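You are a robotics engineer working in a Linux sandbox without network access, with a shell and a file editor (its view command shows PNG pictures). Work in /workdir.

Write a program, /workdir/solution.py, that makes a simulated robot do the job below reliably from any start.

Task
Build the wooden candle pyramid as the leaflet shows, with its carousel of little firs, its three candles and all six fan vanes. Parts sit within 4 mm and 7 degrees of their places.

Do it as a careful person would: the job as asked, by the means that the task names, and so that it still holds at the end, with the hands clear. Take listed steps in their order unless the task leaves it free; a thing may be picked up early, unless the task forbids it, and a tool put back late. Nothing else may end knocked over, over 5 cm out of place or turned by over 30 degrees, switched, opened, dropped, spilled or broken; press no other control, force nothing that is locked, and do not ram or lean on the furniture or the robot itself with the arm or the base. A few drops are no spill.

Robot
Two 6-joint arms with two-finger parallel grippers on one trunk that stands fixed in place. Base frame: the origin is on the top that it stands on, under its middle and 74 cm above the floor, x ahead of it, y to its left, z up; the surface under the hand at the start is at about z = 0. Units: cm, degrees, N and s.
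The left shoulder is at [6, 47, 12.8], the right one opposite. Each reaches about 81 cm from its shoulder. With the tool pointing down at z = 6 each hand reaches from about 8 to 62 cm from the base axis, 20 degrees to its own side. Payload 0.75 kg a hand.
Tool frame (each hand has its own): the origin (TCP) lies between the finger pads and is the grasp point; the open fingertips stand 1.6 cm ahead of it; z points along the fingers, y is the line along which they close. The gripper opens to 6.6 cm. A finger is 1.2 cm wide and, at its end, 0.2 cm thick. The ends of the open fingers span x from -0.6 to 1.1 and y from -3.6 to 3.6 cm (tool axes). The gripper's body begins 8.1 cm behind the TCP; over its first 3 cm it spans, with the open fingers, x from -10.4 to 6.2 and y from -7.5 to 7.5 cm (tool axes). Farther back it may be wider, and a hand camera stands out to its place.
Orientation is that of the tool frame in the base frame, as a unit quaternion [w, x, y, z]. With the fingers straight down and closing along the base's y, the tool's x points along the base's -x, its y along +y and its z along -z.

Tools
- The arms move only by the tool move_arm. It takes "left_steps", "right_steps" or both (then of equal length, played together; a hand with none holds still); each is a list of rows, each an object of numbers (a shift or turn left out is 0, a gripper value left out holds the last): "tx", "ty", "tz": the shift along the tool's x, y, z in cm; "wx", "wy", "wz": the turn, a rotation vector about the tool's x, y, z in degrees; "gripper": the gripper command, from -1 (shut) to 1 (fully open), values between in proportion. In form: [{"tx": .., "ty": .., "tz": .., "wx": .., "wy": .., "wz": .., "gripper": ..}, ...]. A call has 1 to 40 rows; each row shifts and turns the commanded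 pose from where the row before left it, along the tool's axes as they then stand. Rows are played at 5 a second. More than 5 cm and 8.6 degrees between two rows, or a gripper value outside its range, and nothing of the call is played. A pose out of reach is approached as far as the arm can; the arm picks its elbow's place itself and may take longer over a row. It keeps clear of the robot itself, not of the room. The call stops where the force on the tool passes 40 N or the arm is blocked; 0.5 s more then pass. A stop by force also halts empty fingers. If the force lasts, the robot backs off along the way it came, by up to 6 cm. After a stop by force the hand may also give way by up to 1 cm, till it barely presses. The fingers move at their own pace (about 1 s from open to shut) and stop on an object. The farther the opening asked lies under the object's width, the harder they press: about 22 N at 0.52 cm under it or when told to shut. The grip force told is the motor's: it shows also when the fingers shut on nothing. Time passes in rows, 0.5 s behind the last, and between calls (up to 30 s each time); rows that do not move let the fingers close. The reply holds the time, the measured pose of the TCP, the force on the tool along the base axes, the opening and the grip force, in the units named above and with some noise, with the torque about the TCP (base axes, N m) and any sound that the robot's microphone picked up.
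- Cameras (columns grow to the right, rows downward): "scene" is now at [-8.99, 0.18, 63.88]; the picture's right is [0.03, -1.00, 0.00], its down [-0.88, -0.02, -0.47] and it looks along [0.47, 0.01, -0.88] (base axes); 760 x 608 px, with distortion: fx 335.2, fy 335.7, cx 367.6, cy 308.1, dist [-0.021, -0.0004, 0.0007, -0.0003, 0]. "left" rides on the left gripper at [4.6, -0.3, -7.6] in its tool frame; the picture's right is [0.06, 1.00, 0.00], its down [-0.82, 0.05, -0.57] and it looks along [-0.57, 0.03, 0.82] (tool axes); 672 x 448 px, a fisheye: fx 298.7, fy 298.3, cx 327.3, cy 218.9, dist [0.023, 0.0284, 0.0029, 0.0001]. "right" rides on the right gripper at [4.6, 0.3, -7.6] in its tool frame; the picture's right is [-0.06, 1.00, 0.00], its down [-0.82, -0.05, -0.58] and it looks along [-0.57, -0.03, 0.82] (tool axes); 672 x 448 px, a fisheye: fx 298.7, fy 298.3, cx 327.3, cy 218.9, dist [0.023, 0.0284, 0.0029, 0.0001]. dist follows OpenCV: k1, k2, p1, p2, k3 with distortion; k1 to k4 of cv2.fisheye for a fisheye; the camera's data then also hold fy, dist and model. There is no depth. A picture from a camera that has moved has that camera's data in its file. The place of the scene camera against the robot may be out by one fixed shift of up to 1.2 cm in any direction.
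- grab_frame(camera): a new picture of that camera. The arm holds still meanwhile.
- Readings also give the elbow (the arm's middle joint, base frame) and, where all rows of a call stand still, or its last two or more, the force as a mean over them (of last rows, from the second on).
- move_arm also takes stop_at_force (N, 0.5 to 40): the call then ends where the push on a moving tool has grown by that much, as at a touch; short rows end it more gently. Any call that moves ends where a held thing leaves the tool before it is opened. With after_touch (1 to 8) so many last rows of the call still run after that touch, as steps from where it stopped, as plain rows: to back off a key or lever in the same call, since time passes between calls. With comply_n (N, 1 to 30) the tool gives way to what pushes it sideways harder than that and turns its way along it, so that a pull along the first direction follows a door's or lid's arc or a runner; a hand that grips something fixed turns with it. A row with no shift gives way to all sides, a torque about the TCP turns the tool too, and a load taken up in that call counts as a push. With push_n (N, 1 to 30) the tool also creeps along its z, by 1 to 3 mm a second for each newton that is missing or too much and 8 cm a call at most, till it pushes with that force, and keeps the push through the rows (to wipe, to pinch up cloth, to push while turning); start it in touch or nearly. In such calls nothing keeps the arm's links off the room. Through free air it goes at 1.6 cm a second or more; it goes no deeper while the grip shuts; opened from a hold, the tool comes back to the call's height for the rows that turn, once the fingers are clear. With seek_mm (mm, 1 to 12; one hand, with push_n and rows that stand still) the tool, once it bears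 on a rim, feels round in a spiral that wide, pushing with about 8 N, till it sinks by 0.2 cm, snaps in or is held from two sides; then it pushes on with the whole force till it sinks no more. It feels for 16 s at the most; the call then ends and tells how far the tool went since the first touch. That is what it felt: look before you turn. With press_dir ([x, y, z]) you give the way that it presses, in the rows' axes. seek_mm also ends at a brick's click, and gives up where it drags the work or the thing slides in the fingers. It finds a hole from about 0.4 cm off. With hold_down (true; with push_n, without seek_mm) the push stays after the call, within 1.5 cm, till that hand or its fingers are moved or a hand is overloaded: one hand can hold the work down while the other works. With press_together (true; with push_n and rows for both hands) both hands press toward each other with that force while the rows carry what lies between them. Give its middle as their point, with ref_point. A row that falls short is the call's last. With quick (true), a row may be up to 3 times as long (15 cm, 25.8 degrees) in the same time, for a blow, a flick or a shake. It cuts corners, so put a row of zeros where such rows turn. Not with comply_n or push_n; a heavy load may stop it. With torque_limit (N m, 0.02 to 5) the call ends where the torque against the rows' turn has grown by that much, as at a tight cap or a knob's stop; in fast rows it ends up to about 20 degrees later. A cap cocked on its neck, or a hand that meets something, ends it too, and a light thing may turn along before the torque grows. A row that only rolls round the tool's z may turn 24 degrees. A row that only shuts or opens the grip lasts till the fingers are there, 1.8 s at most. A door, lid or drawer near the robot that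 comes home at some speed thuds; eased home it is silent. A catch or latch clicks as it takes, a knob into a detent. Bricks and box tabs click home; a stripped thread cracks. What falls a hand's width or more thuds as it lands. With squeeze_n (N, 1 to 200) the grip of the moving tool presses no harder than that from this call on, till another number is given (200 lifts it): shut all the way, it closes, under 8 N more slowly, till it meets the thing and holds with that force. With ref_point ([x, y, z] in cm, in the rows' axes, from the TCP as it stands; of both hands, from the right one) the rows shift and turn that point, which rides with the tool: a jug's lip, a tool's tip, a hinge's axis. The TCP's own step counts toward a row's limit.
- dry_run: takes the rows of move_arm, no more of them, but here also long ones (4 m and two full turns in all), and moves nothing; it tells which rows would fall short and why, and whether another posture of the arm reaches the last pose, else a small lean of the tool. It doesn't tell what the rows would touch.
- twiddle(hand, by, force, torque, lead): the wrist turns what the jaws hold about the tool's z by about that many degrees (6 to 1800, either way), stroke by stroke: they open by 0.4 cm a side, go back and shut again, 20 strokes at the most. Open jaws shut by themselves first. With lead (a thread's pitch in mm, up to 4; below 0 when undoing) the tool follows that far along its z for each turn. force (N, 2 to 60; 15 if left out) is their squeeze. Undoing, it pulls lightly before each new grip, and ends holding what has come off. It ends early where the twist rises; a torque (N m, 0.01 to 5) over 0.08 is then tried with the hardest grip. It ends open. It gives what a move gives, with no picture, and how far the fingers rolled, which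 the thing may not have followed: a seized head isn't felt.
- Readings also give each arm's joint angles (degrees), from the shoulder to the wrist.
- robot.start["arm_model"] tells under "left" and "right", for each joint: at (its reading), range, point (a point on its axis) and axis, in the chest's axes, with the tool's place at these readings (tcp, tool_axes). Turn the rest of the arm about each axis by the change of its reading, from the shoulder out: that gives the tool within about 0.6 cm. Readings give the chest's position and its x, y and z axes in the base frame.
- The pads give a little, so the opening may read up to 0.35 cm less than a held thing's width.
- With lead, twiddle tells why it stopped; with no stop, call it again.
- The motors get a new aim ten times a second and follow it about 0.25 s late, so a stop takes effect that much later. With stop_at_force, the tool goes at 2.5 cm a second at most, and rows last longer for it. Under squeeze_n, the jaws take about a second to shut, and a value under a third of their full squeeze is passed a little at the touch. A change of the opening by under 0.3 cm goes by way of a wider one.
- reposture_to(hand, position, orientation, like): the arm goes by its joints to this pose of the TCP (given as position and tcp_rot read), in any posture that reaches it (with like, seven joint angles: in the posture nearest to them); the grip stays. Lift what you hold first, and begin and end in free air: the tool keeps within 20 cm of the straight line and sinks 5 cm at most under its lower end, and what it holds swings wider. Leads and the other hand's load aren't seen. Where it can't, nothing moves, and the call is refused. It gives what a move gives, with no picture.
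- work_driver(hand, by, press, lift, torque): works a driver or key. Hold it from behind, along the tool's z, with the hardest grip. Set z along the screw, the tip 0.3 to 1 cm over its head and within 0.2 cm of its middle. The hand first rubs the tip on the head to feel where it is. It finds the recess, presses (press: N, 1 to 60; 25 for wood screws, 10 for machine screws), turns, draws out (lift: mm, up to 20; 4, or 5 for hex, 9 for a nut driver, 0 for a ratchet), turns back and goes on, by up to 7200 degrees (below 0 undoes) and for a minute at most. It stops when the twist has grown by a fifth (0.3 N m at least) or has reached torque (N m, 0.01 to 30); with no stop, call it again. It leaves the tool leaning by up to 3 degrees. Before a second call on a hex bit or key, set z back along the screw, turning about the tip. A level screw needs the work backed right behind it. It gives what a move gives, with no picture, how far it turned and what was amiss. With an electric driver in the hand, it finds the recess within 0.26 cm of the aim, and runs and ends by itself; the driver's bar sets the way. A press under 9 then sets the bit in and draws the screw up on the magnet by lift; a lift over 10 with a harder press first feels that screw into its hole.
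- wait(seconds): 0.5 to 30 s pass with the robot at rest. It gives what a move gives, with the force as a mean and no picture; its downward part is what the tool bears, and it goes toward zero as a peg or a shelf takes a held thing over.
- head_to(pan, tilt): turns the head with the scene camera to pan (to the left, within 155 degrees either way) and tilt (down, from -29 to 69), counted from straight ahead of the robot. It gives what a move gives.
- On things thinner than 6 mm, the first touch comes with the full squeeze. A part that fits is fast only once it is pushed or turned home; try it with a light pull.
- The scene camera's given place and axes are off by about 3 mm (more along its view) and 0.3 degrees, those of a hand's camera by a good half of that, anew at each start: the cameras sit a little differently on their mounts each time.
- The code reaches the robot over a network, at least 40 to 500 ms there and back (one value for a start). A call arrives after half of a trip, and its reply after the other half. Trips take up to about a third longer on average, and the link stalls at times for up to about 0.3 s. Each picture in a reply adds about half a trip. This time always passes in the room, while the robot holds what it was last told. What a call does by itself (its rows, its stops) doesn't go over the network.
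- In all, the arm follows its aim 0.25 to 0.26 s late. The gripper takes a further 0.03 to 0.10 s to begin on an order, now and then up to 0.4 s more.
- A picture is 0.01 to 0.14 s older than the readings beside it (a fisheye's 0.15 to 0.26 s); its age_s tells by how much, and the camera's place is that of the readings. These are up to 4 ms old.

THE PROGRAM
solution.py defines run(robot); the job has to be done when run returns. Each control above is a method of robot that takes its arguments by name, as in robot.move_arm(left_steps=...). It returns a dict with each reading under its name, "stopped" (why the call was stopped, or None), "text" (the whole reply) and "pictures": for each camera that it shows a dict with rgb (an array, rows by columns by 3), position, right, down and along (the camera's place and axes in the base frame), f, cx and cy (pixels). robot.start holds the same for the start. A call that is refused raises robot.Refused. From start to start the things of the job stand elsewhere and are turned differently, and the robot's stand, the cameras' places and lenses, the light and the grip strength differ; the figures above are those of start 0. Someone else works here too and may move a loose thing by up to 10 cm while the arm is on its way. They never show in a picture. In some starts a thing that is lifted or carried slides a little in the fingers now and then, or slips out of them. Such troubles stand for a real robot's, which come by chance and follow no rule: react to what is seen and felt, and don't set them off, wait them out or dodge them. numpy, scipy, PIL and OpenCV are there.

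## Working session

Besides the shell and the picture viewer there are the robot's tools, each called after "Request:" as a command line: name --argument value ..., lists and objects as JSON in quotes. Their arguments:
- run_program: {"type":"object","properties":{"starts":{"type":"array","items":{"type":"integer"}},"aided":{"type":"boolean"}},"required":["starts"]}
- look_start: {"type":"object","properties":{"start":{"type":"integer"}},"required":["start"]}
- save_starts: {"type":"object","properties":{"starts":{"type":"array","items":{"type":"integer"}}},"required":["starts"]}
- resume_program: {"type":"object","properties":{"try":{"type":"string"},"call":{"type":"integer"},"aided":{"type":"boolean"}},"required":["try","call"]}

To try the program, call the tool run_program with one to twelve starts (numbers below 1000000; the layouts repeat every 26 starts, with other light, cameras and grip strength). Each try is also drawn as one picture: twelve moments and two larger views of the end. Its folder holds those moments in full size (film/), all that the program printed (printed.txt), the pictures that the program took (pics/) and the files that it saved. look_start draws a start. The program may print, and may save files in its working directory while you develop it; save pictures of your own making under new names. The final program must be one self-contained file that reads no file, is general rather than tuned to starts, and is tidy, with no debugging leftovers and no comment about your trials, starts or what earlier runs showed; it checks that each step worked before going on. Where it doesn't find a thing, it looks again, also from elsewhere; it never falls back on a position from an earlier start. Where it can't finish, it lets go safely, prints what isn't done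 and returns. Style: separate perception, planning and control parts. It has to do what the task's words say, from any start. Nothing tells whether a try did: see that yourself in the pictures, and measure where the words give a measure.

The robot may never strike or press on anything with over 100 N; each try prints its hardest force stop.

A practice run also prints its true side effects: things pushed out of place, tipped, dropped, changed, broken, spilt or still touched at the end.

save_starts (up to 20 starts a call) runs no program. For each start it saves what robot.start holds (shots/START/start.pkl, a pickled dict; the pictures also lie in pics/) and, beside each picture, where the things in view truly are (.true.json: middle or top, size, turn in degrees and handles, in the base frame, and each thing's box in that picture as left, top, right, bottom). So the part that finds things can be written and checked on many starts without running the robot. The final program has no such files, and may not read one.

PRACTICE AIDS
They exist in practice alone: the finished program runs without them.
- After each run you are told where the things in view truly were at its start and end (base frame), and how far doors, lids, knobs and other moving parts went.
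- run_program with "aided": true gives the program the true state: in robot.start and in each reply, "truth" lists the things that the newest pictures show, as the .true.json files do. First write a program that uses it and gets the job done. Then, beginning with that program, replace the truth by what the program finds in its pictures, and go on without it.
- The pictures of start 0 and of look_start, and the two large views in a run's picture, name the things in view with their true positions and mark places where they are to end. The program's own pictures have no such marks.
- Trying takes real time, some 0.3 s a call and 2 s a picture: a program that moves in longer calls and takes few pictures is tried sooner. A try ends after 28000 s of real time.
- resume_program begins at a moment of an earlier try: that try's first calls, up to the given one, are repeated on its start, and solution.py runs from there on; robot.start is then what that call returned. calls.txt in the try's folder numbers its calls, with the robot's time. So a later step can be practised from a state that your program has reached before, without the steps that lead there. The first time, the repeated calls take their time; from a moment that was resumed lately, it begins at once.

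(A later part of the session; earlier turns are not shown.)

View /tmp/m0.png

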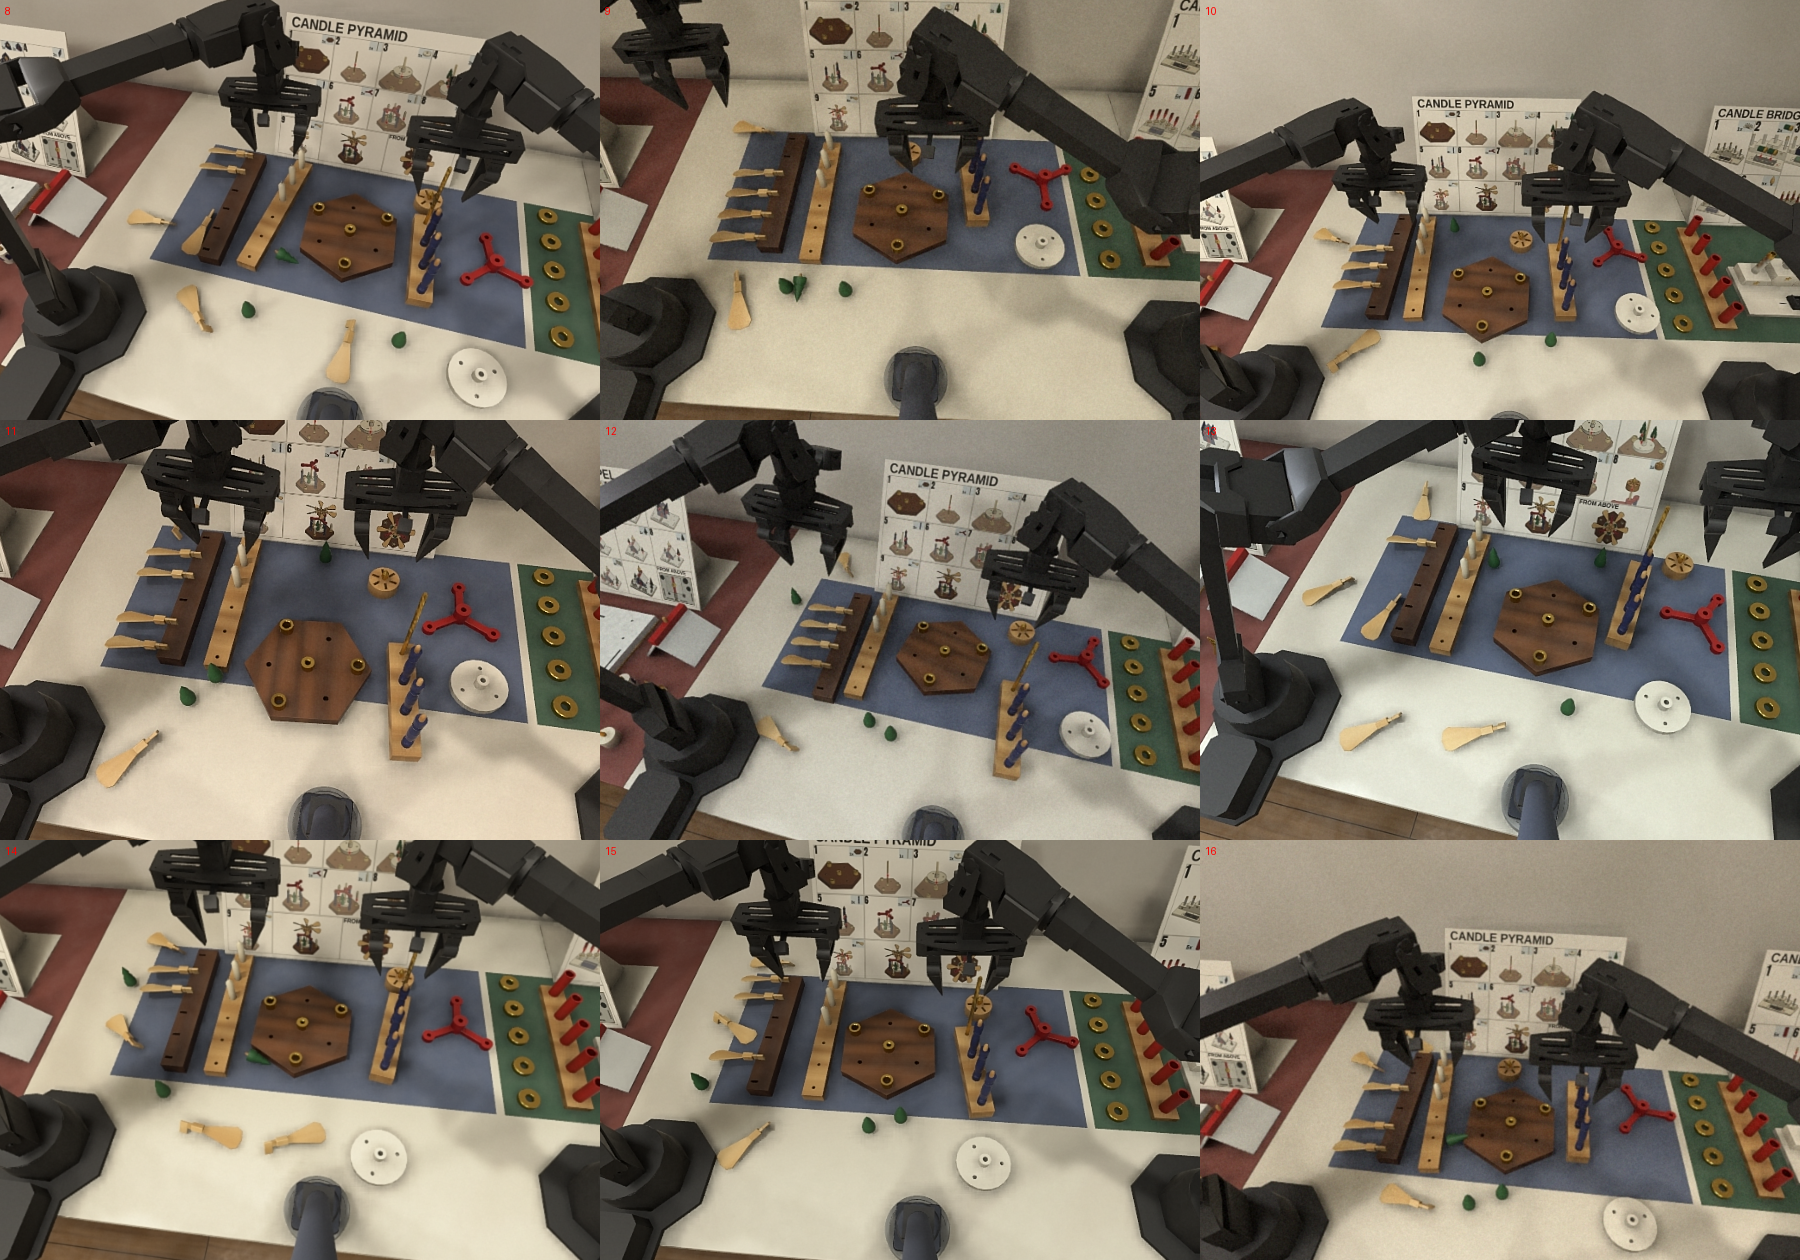

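View /tmp/m1.png

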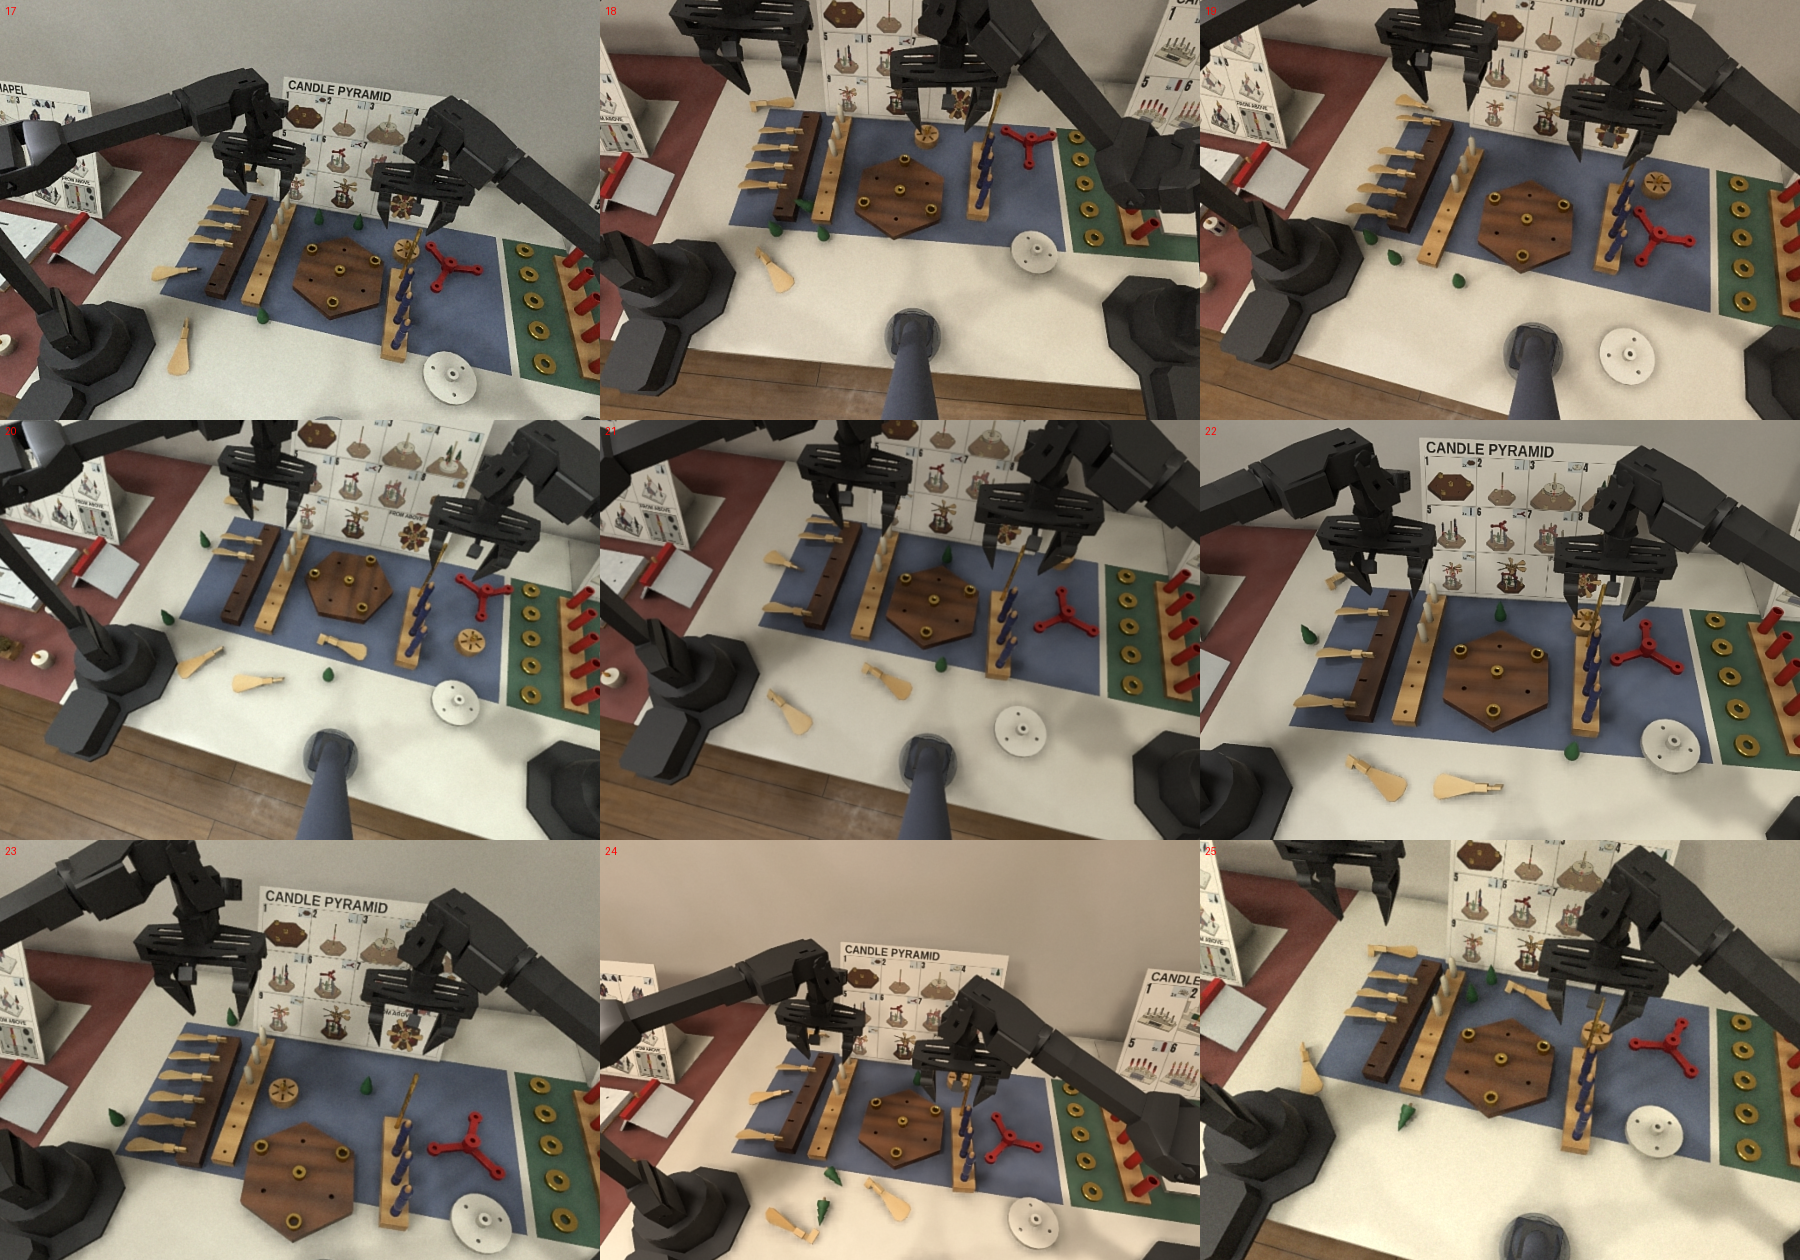

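```bash
cd /workdir && python3 -c "
import json,glob
for i in range(0,26):
    seen={}
    for f in glob.glob(f'shots/{i}/pics/*.true.json'):
        d=json.load(open(f))
        for t in d['things']:
            seen[(t['name'],tuple(t['centre']))]=t
    s=''
    for nm in ['pyramid base','little fir','fan vane']:
        s+=' '+nm.split()[1]+':'+' '.join(f\"({t['centre'][0]:.0f},{t['centre'][1]:.0f}\"+(f\",z{t['centre'][2]},T{t['tilt']}\" if t['tilt']>3 and t['tilt']!=32 else '')+(f\",y{t['yaw']:.0f}\" if nm=='pyramid base' else '')+')' for k,t in sorted(seen.items()) if t['name']==nm)
    odd=[(t['name'],t['tilt']) for t in seen.values() if t['tilt']>3 and t['name'] not in ('little fir','fan vane')]
    print(i,s,odd)
"
```

```text
0  base:(34,6,y-90) fir:(19,21) (48,1) (48,17) vane:(14,-9) (22,41) []
1  base:(32,5,y-89) fir:(17,36) (18,0) (51,7) vane:(11,10) (16,26) []
2  base:(37,6,y-90) fir:(17,18) (18,34) (19,43) vane:(16,6) (30,35) []
3  base:(36,6,y-95) fir:(15,2) (17,10) (37,45) vane:(4,23) (22,47) []
4  base:(29,7,y92) fir:(15,-3) (15,21) (50,13) vane:(5,28) (24,35) []
5  base:(41,6,y178) fir:(15,1) (20,18) (51,45) vane:(20,42) (66,38) []
6  base:(19,5,y96) fir:(12,29) (13,22) (21,45) vane:(1,25) (24,34) []
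7  base:(29,10,y-90) fir:(11,29) (14,21) (31,31,z2.3,T36) vane:(2,30) (20,41) []
8  base:(36,4,y-86) fir:(15,18) (16,-9) (28,15,z0.9,T103) vane:(12,0) (29,34) []
9  base:(32,4,y-92) fir:(15,14) (15,24) (15,22,z0.9,T103) vane:(24,35) (30,35) []
10  base:(29,6,y-93) fir:(15,6) (19,-8) (50,16) vane:(16,32) (30,36) []
11  base:(25,6,y5) fir:(17,25) (21,21) (51,6) vane:(24,35) (30,35) []
12  base:(38,5,y-102) fir:(16,12) (18,16) (46,44) vane:(11,34) (27,33) []
13  base:(32,4,y-90) fir:(16,-3) (46,17) (51,-4) vane:(6,29) (28,36) []
14  base:(35,6,y-92) fir:(18,30) (27,14,z1.0,T103) (43,45) vane:(11,20) (30,42) []
15  base:(35,8,y-87) fir:(18,10) (20,4) (24,44) vane:(13,32) (30,38) []
16  base:(34,6,y-90) fir:(16,12) (19,6) (29,16,z2.0,T63) vane:(24,35) (30,35) []
17  base:(34,5,y-90) fir:(20,18) (49,13) (50,3) vane:(11,32) (27,41) []
18  base:(31,5,y88) fir:(20,20) (20,30) (26,26,z2.3,T36) vane:(11,29) (30,35) []
19  base:(25,7,y-83) fir:(10,16) (11,30) (14,37) vane:(20,38) (25,38) []
20  base:(40,6,y-176) fir:(16,5) (19,43) (43,45) vane:(11,19) (12,32) []
21  base:(34,6,y-90) fir:(20,1) (48,5) (59,36) vane:(14,11) (24,35) []
22  base:(34,6,y-88) fir:(20,-7) (39,45) (49,8) vane:(13,24) (24,35) []
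23  base:(18,8,y-84) fir:(22,44) (39,-2) (52,31) vane:(18,33) (23,34) []
24  base:(34,10,y-90) fir:(11,22,z0.9,T103) (19,22,z1.0,T103) (48,8) vane:(8,27,z1.2,T89) (24,40) []
25  base:(30,13,y-88) fir:(16,26,z0.9,T103) (45,23) (51,20) vane:(21,48) (49,11) []
```

```bash
mkdir -p /workdir/dev && cd /workdir && cat > dev/ex_lib.py <<'EOF'
import numpy as np, cv2, pickle, time, os
from scipy.spatial.transform import Rotation as Rot

def quat2R(q): return Rot.from_quat([q[1],q[2],q[3],q[0]]).as_matrix()
def R2quat(R):
    q=Rot.from_matrix(R).as_quat(); return [q[3],q[0],q[1],q[2]]
def rv(R): return np.degrees(Rot.from_matrix(R).as_rotvec())
def vr(v): return Rot.from_rotvec(np.radians(v)).as_matrix()
DOWN=np.diag([-1.,1.,-1.])
def down(yaw=0,pitch=0):
    # pitch>0 : fingers point forward (away from camera side)
    return vr([0,0,yaw])@vr([0,-pitch,0])@DOWN

class Arm:
    def __init__(s,robot,side,log):
        s.r=robot; s.side=side; s.log=log
        s.take(robot.start); s.cp=s.p.copy(); s.cR=s.R.copy()
    def take(s,o):
        s.o=o; s.p=np.array(o[s.side+'_position'],float); s.R=quat2R(o[s.side+'_tcp_rot']); s.q=np.array(o[s.side+'_joint angles'])
    def rows(s,p,R,step=3.,ang=6.,g=None):
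        p=np.array(p,float)
        w=rv(s.cR.T@R); n=max(1,int(np.ceil(max(np.linalg.norm(p-s.cp)/step,np.linalg.norm(w)/ang))))
        out=[]; d=(p-s.cp)/n; Rc=s.cR
        for i in range(n):
            t=Rc.T@d; out.append(dict(tx=t[0],ty=t[1],tz=t[2],wx=w[0]/n,wy=w[1]/n,wz=w[2]/n)); Rc=Rc@vr(w/n)
            if g is not None: out[-1]['gripper']=g
        s.cp=p; s.cR=R
        return [{k:float(v) for k,v in r.items()} for r in out]
    def play(s,rows,**kw):
        for i in range(0,len(rows),40):
            t0=time.time()
            o=s.r.move_arm(**{s.side+'_steps':rows[i:i+40]},**kw); s.take(o)
            print(s.side,'t',o['t'],'rt %.2f'%(time.time()-t0),'n',len(rows),'cmd',s.cp.round(2),'err',(s.p-s.cp).round(2),rv(s.R@s.cR.T).round(1),'q',s.q,'F',o[s.side+'_wrist_force'],'w',o[s.side+'_gripper_width'],o['stopped'],list(o.get('pictures',{})))
        return o
    def go(s,p,R=None,g=None,step=3.,ang=6.,**kw):
        return s.play(s.rows(p,s.cR if R is None else R,step,ang,g),**kw)
    def snap(s,name,cam=None):
        t0=time.time()
        o=s.r.grab_frame(camera=cam or s.side)
        print('snap',name,'rt %.2f'%(time.time()-t0))
        s.log.append((name,o,s.o)); return o
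EOF
cat > dev/ex1.py <<'EOF'
def run(robot):
    log=[]
    print(os.getcwd())
    L=Arm(robot,'left',log); R=Arm(robot,'right',log)
    try:
        o=L.play([{}]*2); print(o['text'])
        o=L.play([{}]*2)
        o=L.play([{'tz':-1.0}]*2); L.cp=L.cp-2*L.cR[:,2]
        R.go([30,-35,30],down())
        L.go([30,45,30],down())
        o=robot.head_to(pan=0,tilt=45); print(o['text'],list(o.keys()))
        o=L.snap('scene45','scene'); print(o['text'],list(o.keys()))
        o=robot.head_to(pan=10,tilt=62)
        L.snap('scene62','scene')
        L.go([40,15,28],down(0,30))
        L.snap('leaf0')
        for k,(y,z) in enumerate([(17,24),(5,24),(-5,24),(-5,14+8),(8,12),(17,12)]):
            L.go([52 if z>20 else 48,y,z],down(0,30))
            L.snap('leaf%d'%(k+1))
        L.go([40,17,25],down(0,0))
        print(robot.dry_run(left_steps=[{'tz':5.0},{'tx':-60.0}])['text'])
    finally:
        pickle.dump(log,open('log.pkl','wb'))
EOF
cat dev/ex_lib.py dev/ex1.py > solution.py
```

```text
(no output)
```

Request:
run_program --starts '[0]' --aided true

```text
start 0: the program ran to its end; ended at 26 s after 25 calls; force stops 0; side effects: none; picture: runs/004_start0/film.png
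truly, at the start (base frame, cm): pyramid base middle [33.8, 5.5, 1.8], turned -90.0 degrees; spindle middle [40.2, -8.5, 9.4], turned -92.0 degrees; carousel disc middle [21.5, -26.5, 1.4], turned 58.0 degrees; three-armed yoke middle [54.8, -25.0, 1.4], turned 1.0 degrees; fan hub middle [35.4, -16.6, 2.4], turned -5.0 degrees; little fir middle [18.6, 20.8, 2.7], turned -80.0 degrees; pillar middle [24.1, -7.9, 7.4], turned -92.0 degrees; pyramid candle middle [40.5, 21.5, 3.9], turned -90.0 degrees; little fir middle [47.9, 17.3, 2.7], turned 69.0 degrees; pillar middle [29.4, -8.1, 7.4], turned -92.0 degrees; pyramid candle middle [45.8, 21.5, 3.9], turned -90.0 degrees; little fir middle [47.6, 0.9, 2.7], turned -24.0 degrees; pillar middle [34.7, -8.2, 7.4], turned -92.0 degrees; pyramid candle middle [51.1, 21.5, 3.9], turned -90.0 degrees; fan vane middle [22.5, 41.3, 0.7], turned -32.0 degrees; fan vane middle [13.6, -8.6, 0.7], turned -103.0 degrees
truly, at the end (base frame, cm): pyramid base middle [33.8, 5.5, 1.8], turned -90.0 degrees; spindle middle [40.2, -8.5, 9.4], turned -92.0 degrees; carousel disc middle [21.5, -26.5, 1.4], turned 58.0 degrees; three-armed yoke middle [54.8, -25.0, 1.4], turned 1.0 degrees; fan hub middle [35.4, -16.6, 2.4], turned -5.0 degrees; little fir middle [18.6, 20.8, 2.7], turned -80.0 degrees; pillar middle [24.1, -7.9, 7.4], turned -92.0 degrees; pyramid candle middle [40.5, 21.5, 3.9], turned -90.0 degrees; little fir middle [47.9, 17.3, 2.7], turned 69.0 degrees; pillar middle [29.4, -8.1, 7.4], turned -92.0 degrees; pyramid candle middle [45.8, 21.5, 3.9], turned -90.0 degrees; little fir middle [47.6, 0.9, 2.7], turned -24.0 degrees; pillar middle [34.7, -8.2, 7.4], turned -92.0 degrees; pyramid candle middle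 [51.1, 21.5, 3.9], turned -90.0 degrees; fan vane middle [22.5, 41.3, 0.7], turned -32.0 degrees; fan vane middle [13.6, -8.6, 0.7], turned -103.0 degrees
11, 47.38, 43.0]
right_position: [29.95, -35.03, 29.95]
right_tcp_rot: [0.001, 0.001, 1.0, 0.004]
right_wrist_force: [2.1, 2.3, 1.9]
right_torque: [-0.01, -0.09, -0.05]
right_gripper_width: 6.6
right_grasp_force: 0.0
right_joint angles: [26.2, -16.1, 0.0, 93.3, 0.4, 102.5, 26.3]
right_elbow: [3.7, -48.09, 43.31]
chest position: [0.0, -0.01, 12.8]
chest axes: [[1.0, 0.0, 0.0], [0.0, 1.0, 0.0], [0.0, 0.0, 1.0]]
head pan, tilt: [0.1, 44.9] ['stopped', 'text', 't', 'left_position', 'left_tcp_rot', 'left_wrist_force', 'left_torque', 'left_gripper_width', 'left_grasp_force', 'left_joint angles', 'left_elbow', 'right_position', 'right_tcp_rot', 'right_wrist_force', 'right_torque', 'right_gripper_width', 'right_grasp_force', 'right_joint angles', 'right_elbow', 'chest position', 'chest axes', 'head pan, tilt', 'truth', 'pictures']
snap scene45 rt 1.54
taken ['stopped', 'text', 'taken', 'truth', 'pictures']
snap scene62 rt 1.56
left t 14.3 rt 2.37 n 11 cmd [40. 15. 28.] err [-0.2   0.31 -0.06] [ 0.4  0.7 -0.2] q [ 52.9   8.    0.   75.  -23.5  79.5  53.2] F [-3.5, 4.7, -3.0] w 6.6 None []
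snap leaf0 rt 1.46
left t 16.2 rt 1.11 n 5 cmd [52. 17. 24.] err [-0.35  0.08 -0.07] [0.  0.6 0.4] q [ 39.9  22.3   0.   61.9 -19.3  73.5  42. ] F [-5.0, 4.6, -3.2] w 6.6 None []
snap leaf1 rt 1.38
left t 18.0 rt 1.65 n 4 cmd [52.  5. 24.] err [0.05 2.7  0.42] [-0.8 -0.1  0.4] q [ 47.4  48.5   0.   14.7 -21.4  94.6  41.9] F [-1.3, 1.3, -0.1] w 6.6 None []
snap leaf2 rt 1.37
left t 19.1 rt 0.86 n 4 cmd [52. -5. 24.] err [ 0.03 12.63 -0.39] [0.1 0.6 0.5] q [ 47.4  49.5   0.   14.2 -21.5  95.3  41.8] F [-2.5, 2.8, -0.8] w 6.6 None []
snap leaf3 rt 1.40
left t 20.2 rt 0.81 n 1 cmd [52. -5. 22.] err [ 0.25 12.4  -1.59] [1.1 1.3 0. ] q [ 47.5  44.5   0.   30.2 -21.4  86.   44.9] F [9.5, -10.0, 2.3] w 6.6 None []
snap leaf4 rt 1.44
left t 22.4 rt 1.53 n 6 cmd [48.  8. 12.] err [-0.03 12.2  -0.78] [ 0.3  0.9 -0.2] q [ 39.8  16.4   0.   95.6 -25.1  47.8  53.2] F [4.8, -3.1, -1.1] w 6.6 None []
snap leaf5 rt 2.00
left t 23.9 rt 1.14 n 3 cmd [48. 17. 12.] err [-0.02 12.26 -0.64] [-0.2  0.7  0.4] q [ 28.8   7.3   0.  108.4 -21.4  40.2  42.7] F [4.2, -3.0, -1.0] w 6.6 None []
snap leaf6 rt 1.61
left t 26.0 rt 1.63 n 6 cmd [40. 17. 25.] err [-0.26 12.44 -0.39] [-0.2  0.  -0.1] q [27.3  4.1  0.  81.6  0.3 94.2 27.2] F [-4.5, 2.1, -2.2] w 6.6 None []
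left hand would fall short: row 2 (row 2: the arm is stretched; short by 42.8 cm and 0.0 degrees; no clear posture reaches the last pose from here)
```

```bash
cd /workdir; ls -R runs/004_start0 | head -60; grep -E "^(left|right) t|^/" runs/004_start0/printed.txt | head -7; sed -n 2,12p runs/004_start0/printed.txt; cat runs/004_start0/calls.txt | head
```

```text
runs/004_start0:
calls.txt
film
film.png
log.pkl
pics
printed.txt
solution.py

runs/004_start0/film:
00_0s.png
01_6s.png
02_6s.png
03_10s.png
04_10s.png
05_11s.png
06_11s.png
07_16s.png
08_16s.png
09_22s.png
10_22s.png
11_26s.png

runs/004_start0/pics:
000_left.json
000_left.png
000_right.json
000_right.png
000_scene.json
000_scene.png
008_scene.json
008_scene.png
010_scene.json
010_scene.png
012_left.json
012_left.png
014_left.json
014_left.png
017_left.json
017_left.png
019_left.json
019_left.png
021_left.json
021_left.png
024_left.json
024_left.png
026_left.json
026_left.png
/workdir/runs/004_start0
left t 1.0 rt 0.82 n 2 cmd [30.21 18.41 24.14] err [-0.03 -0.02  0.  ] [-0.1  0.1  0. ] q [49.7  3.8  0.  82.9  0.1 94.5 49.4] F [-0.3, -0.4, 0.6] w 6.6 None []
left t 2.1 rt 0.79 n 2 cmd [30.21 18.41 24.14] err [-0.03 -0.02  0.  ] [-0.1  0.1  0. ] q [49.7  3.8  0.  82.9  0.1 94.5 49.4] F [0.6, -0.4, -1.0] w 6.6 None []
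left t 3.2 rt 0.83 n 2 cmd [30.21 18.41 24.14] err [-0.09  0.11  1.93] [-0.1  0.   0. ] q [49.8  3.8  0.  79.1  0.  98.2 49.4] F [-3.5, 3.6, -3.1] w 6.6 None []
right t 5.7 rt 1.86 n 9 cmd [ 30. -35.  30.] err [ 0.03 -0.01 -0.04] [ 0.5 -0.2 -0.2] q [ 26.3 -16.    0.   93.2   0.4 102.4  26.5] F [2.4, 2.2, 3.1] w 6.6 None []
left t 8.1 rt 2.68 n 9 cmd [30. 45. 30.] err [ 0.17 -0.09 -0.2 ] [-0.6  0.1  0.5] q [  4.4 -20.5   0.   97.5   0.7 103.2   4.9] F [2.4, -0.2, 1.3] w 6.6 None []
left t 14.3 rt 2.37 n 11 cmd [40. 15. 28.] err [-0.2   0.31 -0.06] [ 0.4  0.7 -0.2] q [ 52.9   8.    0.   75.  -23.5  79.5  53.2] F [-3.5, 4.7, -3.0] w 6.6 None []
left t 1.0 rt 0.82 n 2 cmd [30.21 18.41 24.14] err [-0.03 -0.02  0.  ] [-0.1  0.1  0. ] q [49.7  3.8  0.  82.9  0.1 94.5 49.4] F [-0.3, -0.4, 0.6] w 6.6 None []
t: 1.0
left_position: [30.18, 18.39, 24.14]
left_tcp_rot: [-0.007, 0.003, 1.0, 0.007]
left_wrist_force: [-0.3, -0.4, 0.6]
left_mean force: [0.06, -0.33, 0.04]
left_torque: [0.0, -0.05, 0.04]
left_gripper_width: 6.6
left_grasp_force: 0.0
left_joint angles: [49.7, 3.8, 0.0, 82.9, 0.1, 94.5, 49.4]
left_elbow: [11.1, 41.01, 42.31]
1 1.0 s move_arm
2 2.1 s move_arm
3 3.2 s move_arm
4 5.7 s move_arm
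5 8.1 s move_arm
6 9.5 s head_to
7 9.7 s grab_frame
8 11.1 s head_to
9 11.3 s grab_frame
10 14.3 s move_arm
```

View /workdir/runs/004_start0/film.png

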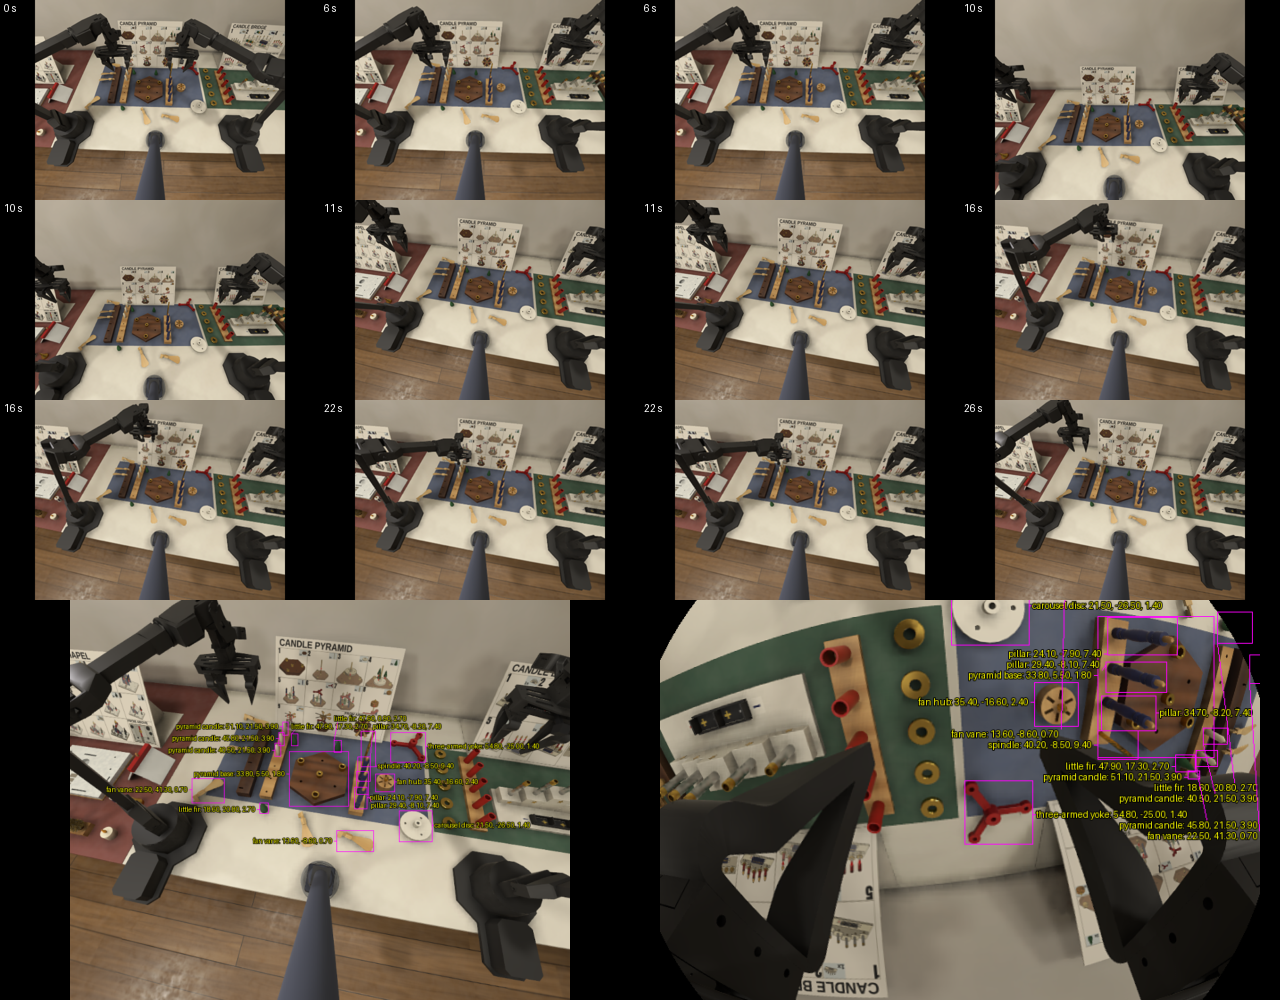

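```bash
cd /workdir && python3 -c "
from PIL import Image
a=Image.open('runs/004_start0/pics/017_left.png').rotate(180).resize((1344,896),Image.LANCZOS)
a.save('/tmp/a.png')
a=Image.open('runs/004_start0/pics/010_scene.png').crop((290,60,530,240)).resize((1200,900),Image.LANCZOS)
a.save('/tmp/b.png')
"
```

```text
(no output)
```

View /tmp/a.png

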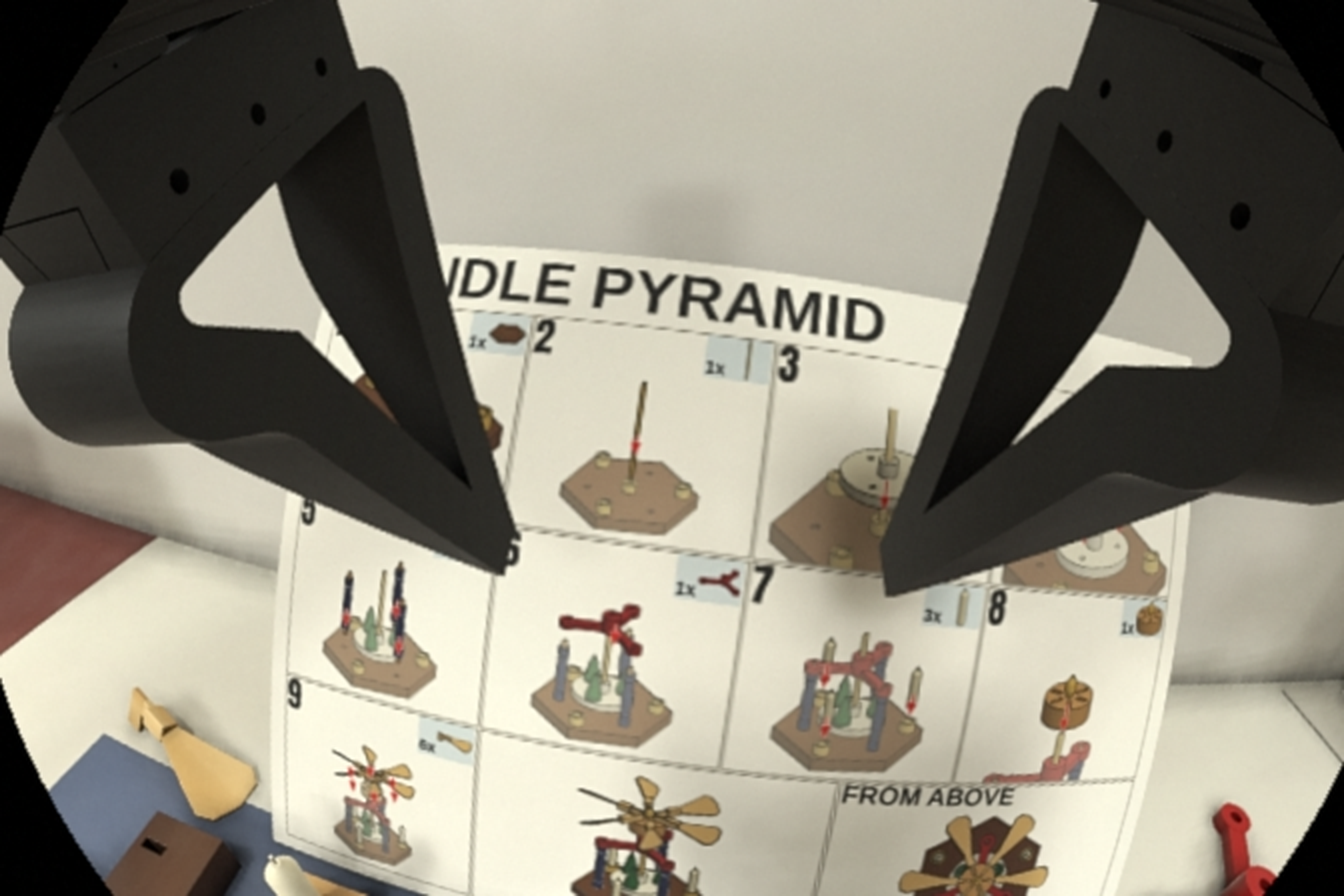

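View /tmp/b.png

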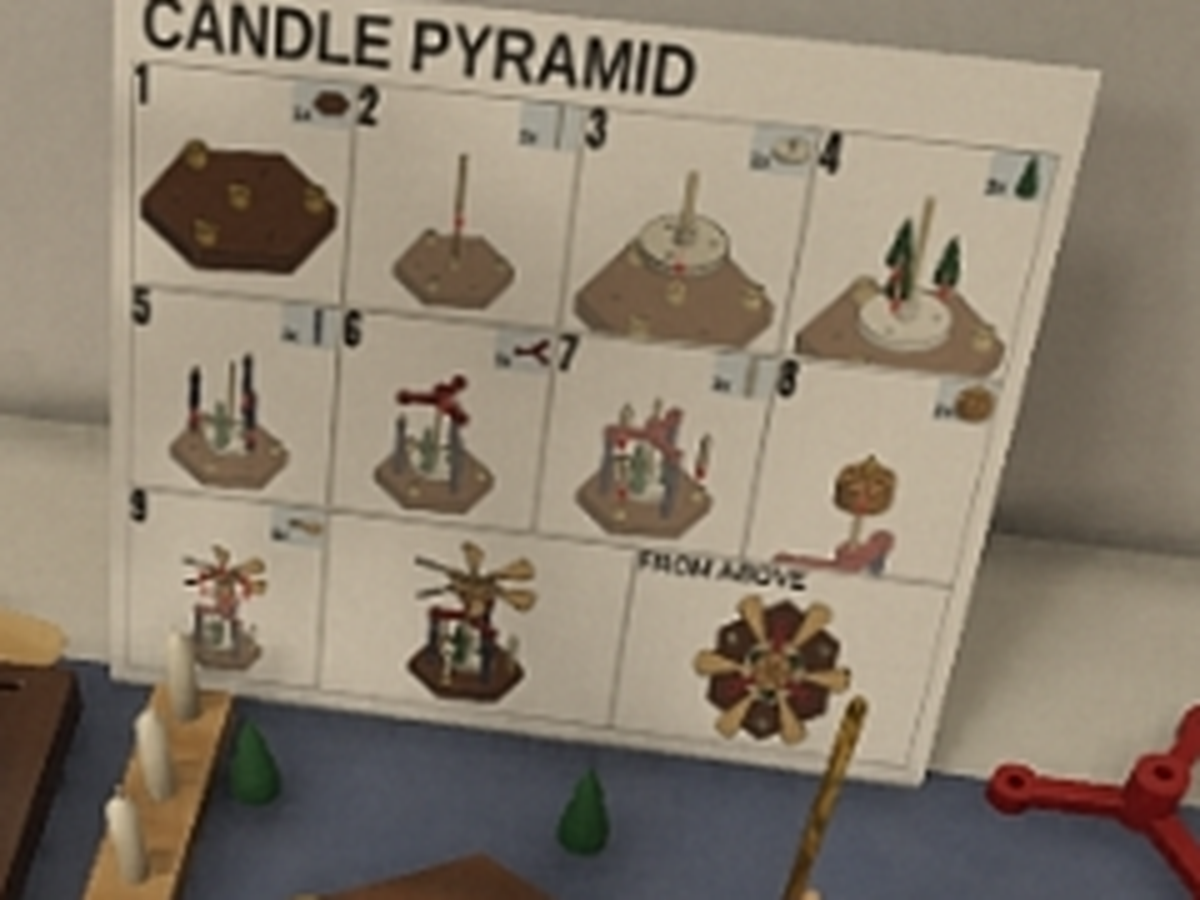

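```bash
cd /workdir && cat > dev/util.py <<'EOF'
import numpy as np, cv2, pickle, json, glob
from scipy.spatial.transform import Rotation as Rot
from scipy.optimize import least_squares
np.set_printoptions(precision=2,suppress=True,linewidth=170)
def quat2R(q): return Rot.from_quat([q[1],q[2],q[3],q[0]]).as_matrix()
def rv(R): return np.degrees(Rot.from_matrix(R).as_rotvec())
def vr(v): return Rot.from_rotvec(np.radians(v)).as_matrix()
def camRp(p):
    R=np.stack([p['right'],p['down'],p['along']],1); u,_,v=np.linalg.svd(R); return u@v,np.array(p['position'],float)
def projc(p,X):
    X=np.atleast_2d(X); d=p['dist']
    if p['model']=='fisheye':
        r=np.hypot(X[:,0],X[:,1]); th=np.arctan2(r,X[:,2]); t2=th*th
        s=th*(1+t2*(d[0]+t2*(d[1]+t2*(d[2]+t2*d[3]))))/np.maximum(r,1e-9)
        x,y=X[:,0]*s,X[:,1]*s
    else:
        a,b=X[:,0]/X[:,2],X[:,1]/X[:,2]; r2=a*a+b*b; k=1+r2*(d[0]+r2*(d[1]+r2*d[4]))
        x=a*k+2*d[2]*a*b+d[3]*(r2+2*a*a); y=b*k+d[2]*(r2+2*b*b)+2*d[3]*a*b
    return np.stack([p['f']*x+p['cx'],p['fy']*y+p['cy']],1)
def proj(p,X,R=None,t=None):
    if R is None: R,t=camRp(p)
    return projc(p,(np.atleast_2d(X)-t)@R)
C8=np.array([[i,j,k] for i in(-.5,.5) for j in(-.5,.5) for k in(-.5,.5)])
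def boxfit(p,things):
    R0,t0=camRp(p); H,W=p['rgb'].shape[:2]
    th=[t for t in things if t['tilt']<=1 and 'box' in t]
    P=[np.array(t['centre'])+(C8*t['size'])@vr([0,0,t['yaw']]).T for t in th]
    def res(x):
        R=vr(x[:3])@R0; out=[]
        for t,X in zip(th,P):
            u=proj(p,X,R,t0+x[3:]); b=np.r_[u.min(0),u.max(0)]; B=np.array(t['box'],float)
            ok=np.r_[B[:2]>0,B[2]<W-1,B[3]<H-1]
            out+=list((b-B)[ok])
        return np.array(out)
    s=least_squares(res,np.zeros(6),loss='soft_l1',f_scale=.5)
    return s.x,s.fun,res(np.zeros(6))
EOF
python3 -c "
import sys; sys.path.insert(0,'dev')
from util import *
for i in range(8):
    d=pickle.load(open(f'shots/{i}/start.pkl','rb'))
    for c in ['scene','left','right']:
        th=json.load(open(f'shots/{i}/pics/000_{c}.true.json'))['things']
        x,f,f0=boxfit(d['pictures'][c],th)
        print(i,c,x,len(f),'rms %.2f before %.2f'%(np.sqrt(np.mean(f**2)),np.sqrt(np.mean(f0**2))), d['pictures'][c]['rgb'].shape, d['pictures'][c]['f'])
"
```

```text
0 scene [-0.62  2.1  -0.31  0.87  0.39  3.11] 56 rms 3.91 before 4.46 (608, 760, 3) 335.2
0 left [-3.34  0.52  1.95  0.19  1.31  0.52] 43 rms 10.36 before 15.82 (448, 672, 3) 298.7
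0 right [ 3.9   3.22 -1.12 -0.23 -0.26  0.89] 40 rms 7.18 before 19.96 (448, 672, 3) 298.7
1 scene [-2.3   2.63 -1.94  0.96  3.86  4.26] 56 rms 5.06 before 5.89 (608, 760, 3) 329.4
1 left [ 3.52  3.44  1.16  2.83 -0.72  0.63] 32 rms 10.17 before 14.74 (448, 672, 3) 298.7
1 right [-0.39 -2.41  0.2  -0.17 -0.46  0.27] 37 rms 10.84 before 14.60 (448, 672, 3) 298.7
2 scene [-0.95  3.76 -0.97  2.89  2.52  4.05] 56 rms 4.35 before 5.08 (608, 760, 3) 366.7
2 left [ 4.09  1.76  0.83  0.99 -1.25  0.31] 33 rms 7.56 before 12.29 (448, 672, 3) 298.7
2 right [-2.78  1.08 -0.56  0.23  0.19  0.78] 39 rms 13.60 before 17.63 (448, 672, 3) 298.7
3 scene [-1.11  4.28 -1.24  4.52  1.97  4.72] 56 rms 5.18 before 6.71 (608, 760, 3) 318.0
3 left [-2.31  3.11  0.56 -0.51  0.16  1.58] 48 rms 10.53 before 18.45 (448, 672, 3) 298.7
3 right [ 2.1   4.96 -0.36  0.84 -0.13  1.41] 50 rms 13.23 before 18.31 (448, 672, 3) 298.7
4 scene [ 0.13  4.11 -0.74  3.83  0.81  4.3 ] 56 rms 4.73 before 5.44 (608, 760, 3) 386.9
4 left [-0.5  -3.27 -0.45 -0.27  0.09 -0.1 ] 44 rms 8.25 before 11.90 (448, 672, 3) 298.7
4 right [ 2.07 -0.93 -2.04 -0.44  0.27  0.04] 43 rms 11.39 before 16.89 (448, 672, 3) 298.7
5 scene [-0.39  3.14 -0.78  1.91  0.78  3.7 ] 56 rms 4.57 before 4.93 (608, 760, 3) 351.2
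5 left [-0.88 -2.01 -3.96  0.73  1.35 -0.18] 39 rms 18.53 before 19.82 (448, 672, 3) 298.7
5 right [-1.95 -3.88  0.49 -0.79  0.52  0.42] 42 rms 5.90 before 11.42 (448, 672, 3) 298.7
6 scene [-1.77  4.39 -1.13  3.69  3.3   5.11] 56 rms 5.30 before 6.42 (608, 760, 3) 371.3
6 left [ 4.76 -0.99 -0.35  0.16 -1.54  1.08] 41 rms 11.36 before 14.81 (448, 672, 3) 298.7
6 right [-70.76 -29.23 -32.1  -33.82  53.33   8.67] 9 rms 17.78 before 50.14 (448, 672, 3) 298.7
7 scene [-1.54  3.13 -0.82  2.77  2.58  3.72] 52 rms 5.12 before 6.03 (608, 760, 3) 410.6
7 left [ 3.03 -0.49  0.87  0.09 -1.39  0.56] 31 rms 9.15 before 10.45 (448, 672, 3) 298.7
7 right [2.5  1.3  3.07 0.05 0.1  0.47] 42 rms 9.43 before 17.12 (448, 672, 3) 298.7
```

```bash
cd /workdir && cat >> dev/ex_lib.py <<'EOF'

SH={'left':np.array([6,47,12.8]),'right':np.array([6,-47,12.8])}
def radial(side,p): return np.degrees(np.arctan2(p[1]-SH[side][1],p[0]-SH[side][0]))
def reach(side,p,R): return np.linalg.norm(np.array(p)-20*R[:,2]-SH[side])
def things(o,name): return [t for t in (o['truth']['things'] if isinstance(o['truth'],dict) else o['truth']) if name in t['name']]
EOF
cat > dev/ex2.py <<'EOF'
def run(robot):
    log=[]
    L=Arm(robot,'left',log); R=Arm(robot,'right',log)
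    o=robot.start
    print(o['truth'])
    def view(A,name,c,dyaw,pitch,dist,hi=24):
        yaw=radial(A.side,c)+dyaw; Rm=down(yaw,pitch)
        cam=np.array([4.6,0,-7.6]); d=np.array([-.3,0,.954])
        p=np.array(c)-Rm@(cam+d*dist)
        print(name,p,reach(A.side,p,Rm))
        if reach(A.side,p,Rm)>59.5: return
        if np.linalg.norm(p[:2]-A.cp[:2])>9 and hi:
            A.go([*A.cp[:2],max(hi,A.cp[2])]); A.go([*p[:2],max(hi,p[2])],Rm)
        A.go(p,Rm); A.play([{}]); A.snap(name)
    try:
        R.go([30,-30,30],down()); L.go([25,30,28],down())
        L.snap('scene','scene')
        for k,t in enumerate(things(o,'fir')[:3]+things(o,'vane')[:2]):
            c=t['centre']; nm=t['name'].split()[1]+str(k)
            if c[0]>40: continue
            view(L,nm+'a',c,0,-10,13,hi=12); view(L,nm+'b',c,0,30,12,hi=0); view(L,nm+'c',c,90,30,12,hi=0); view(L,nm+'d',c,-90,30,12,hi=0)
        c=[13,9,1]
        view(L,'vxa',c,0,-10,14,hi=12); view(L,'vxb',c,0,30,13,hi=0); view(L,'vxc',c,-60,30,13,hi=0)
        c=things(o,'base')[0]['centre']
        view(L,'basea',c,0,-10,25,hi=16); view(L,'baseb',c,0,0,15,hi=0); view(L,'basec',c,0,35,16,hi=0)
        c=things(o,'candle')[0]['centre']
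        view(L,'candle',np.array(c)+[0,0,2],0,30,14,hi=14)
        L.go([25,40,24],down())
        for nm in ['disc','yoke']:
            c=things(o,nm)[0]['centre']
            view(R,nm+'a',c,0,-12,16,hi=12); view(R,nm+'b',c,0,35,14,hi=0)
        c=things(o,'pillar')[0]['centre']
        view(R,'pillar',c,0,45,20,hi=0)
        view(R,'pillarb',np.array(c)+[0,0,4],0,55,13,hi=0)
        c=things(o,'hub')[0]['centre']
        view(R,'huba',c,0,25,28,hi=0)
    finally:
        pickle.dump(log,open('log.pkl','wb'))
EOF
cat dev/ex_lib.py dev/ex2.py > solution.py
```

```text
(no output)
```

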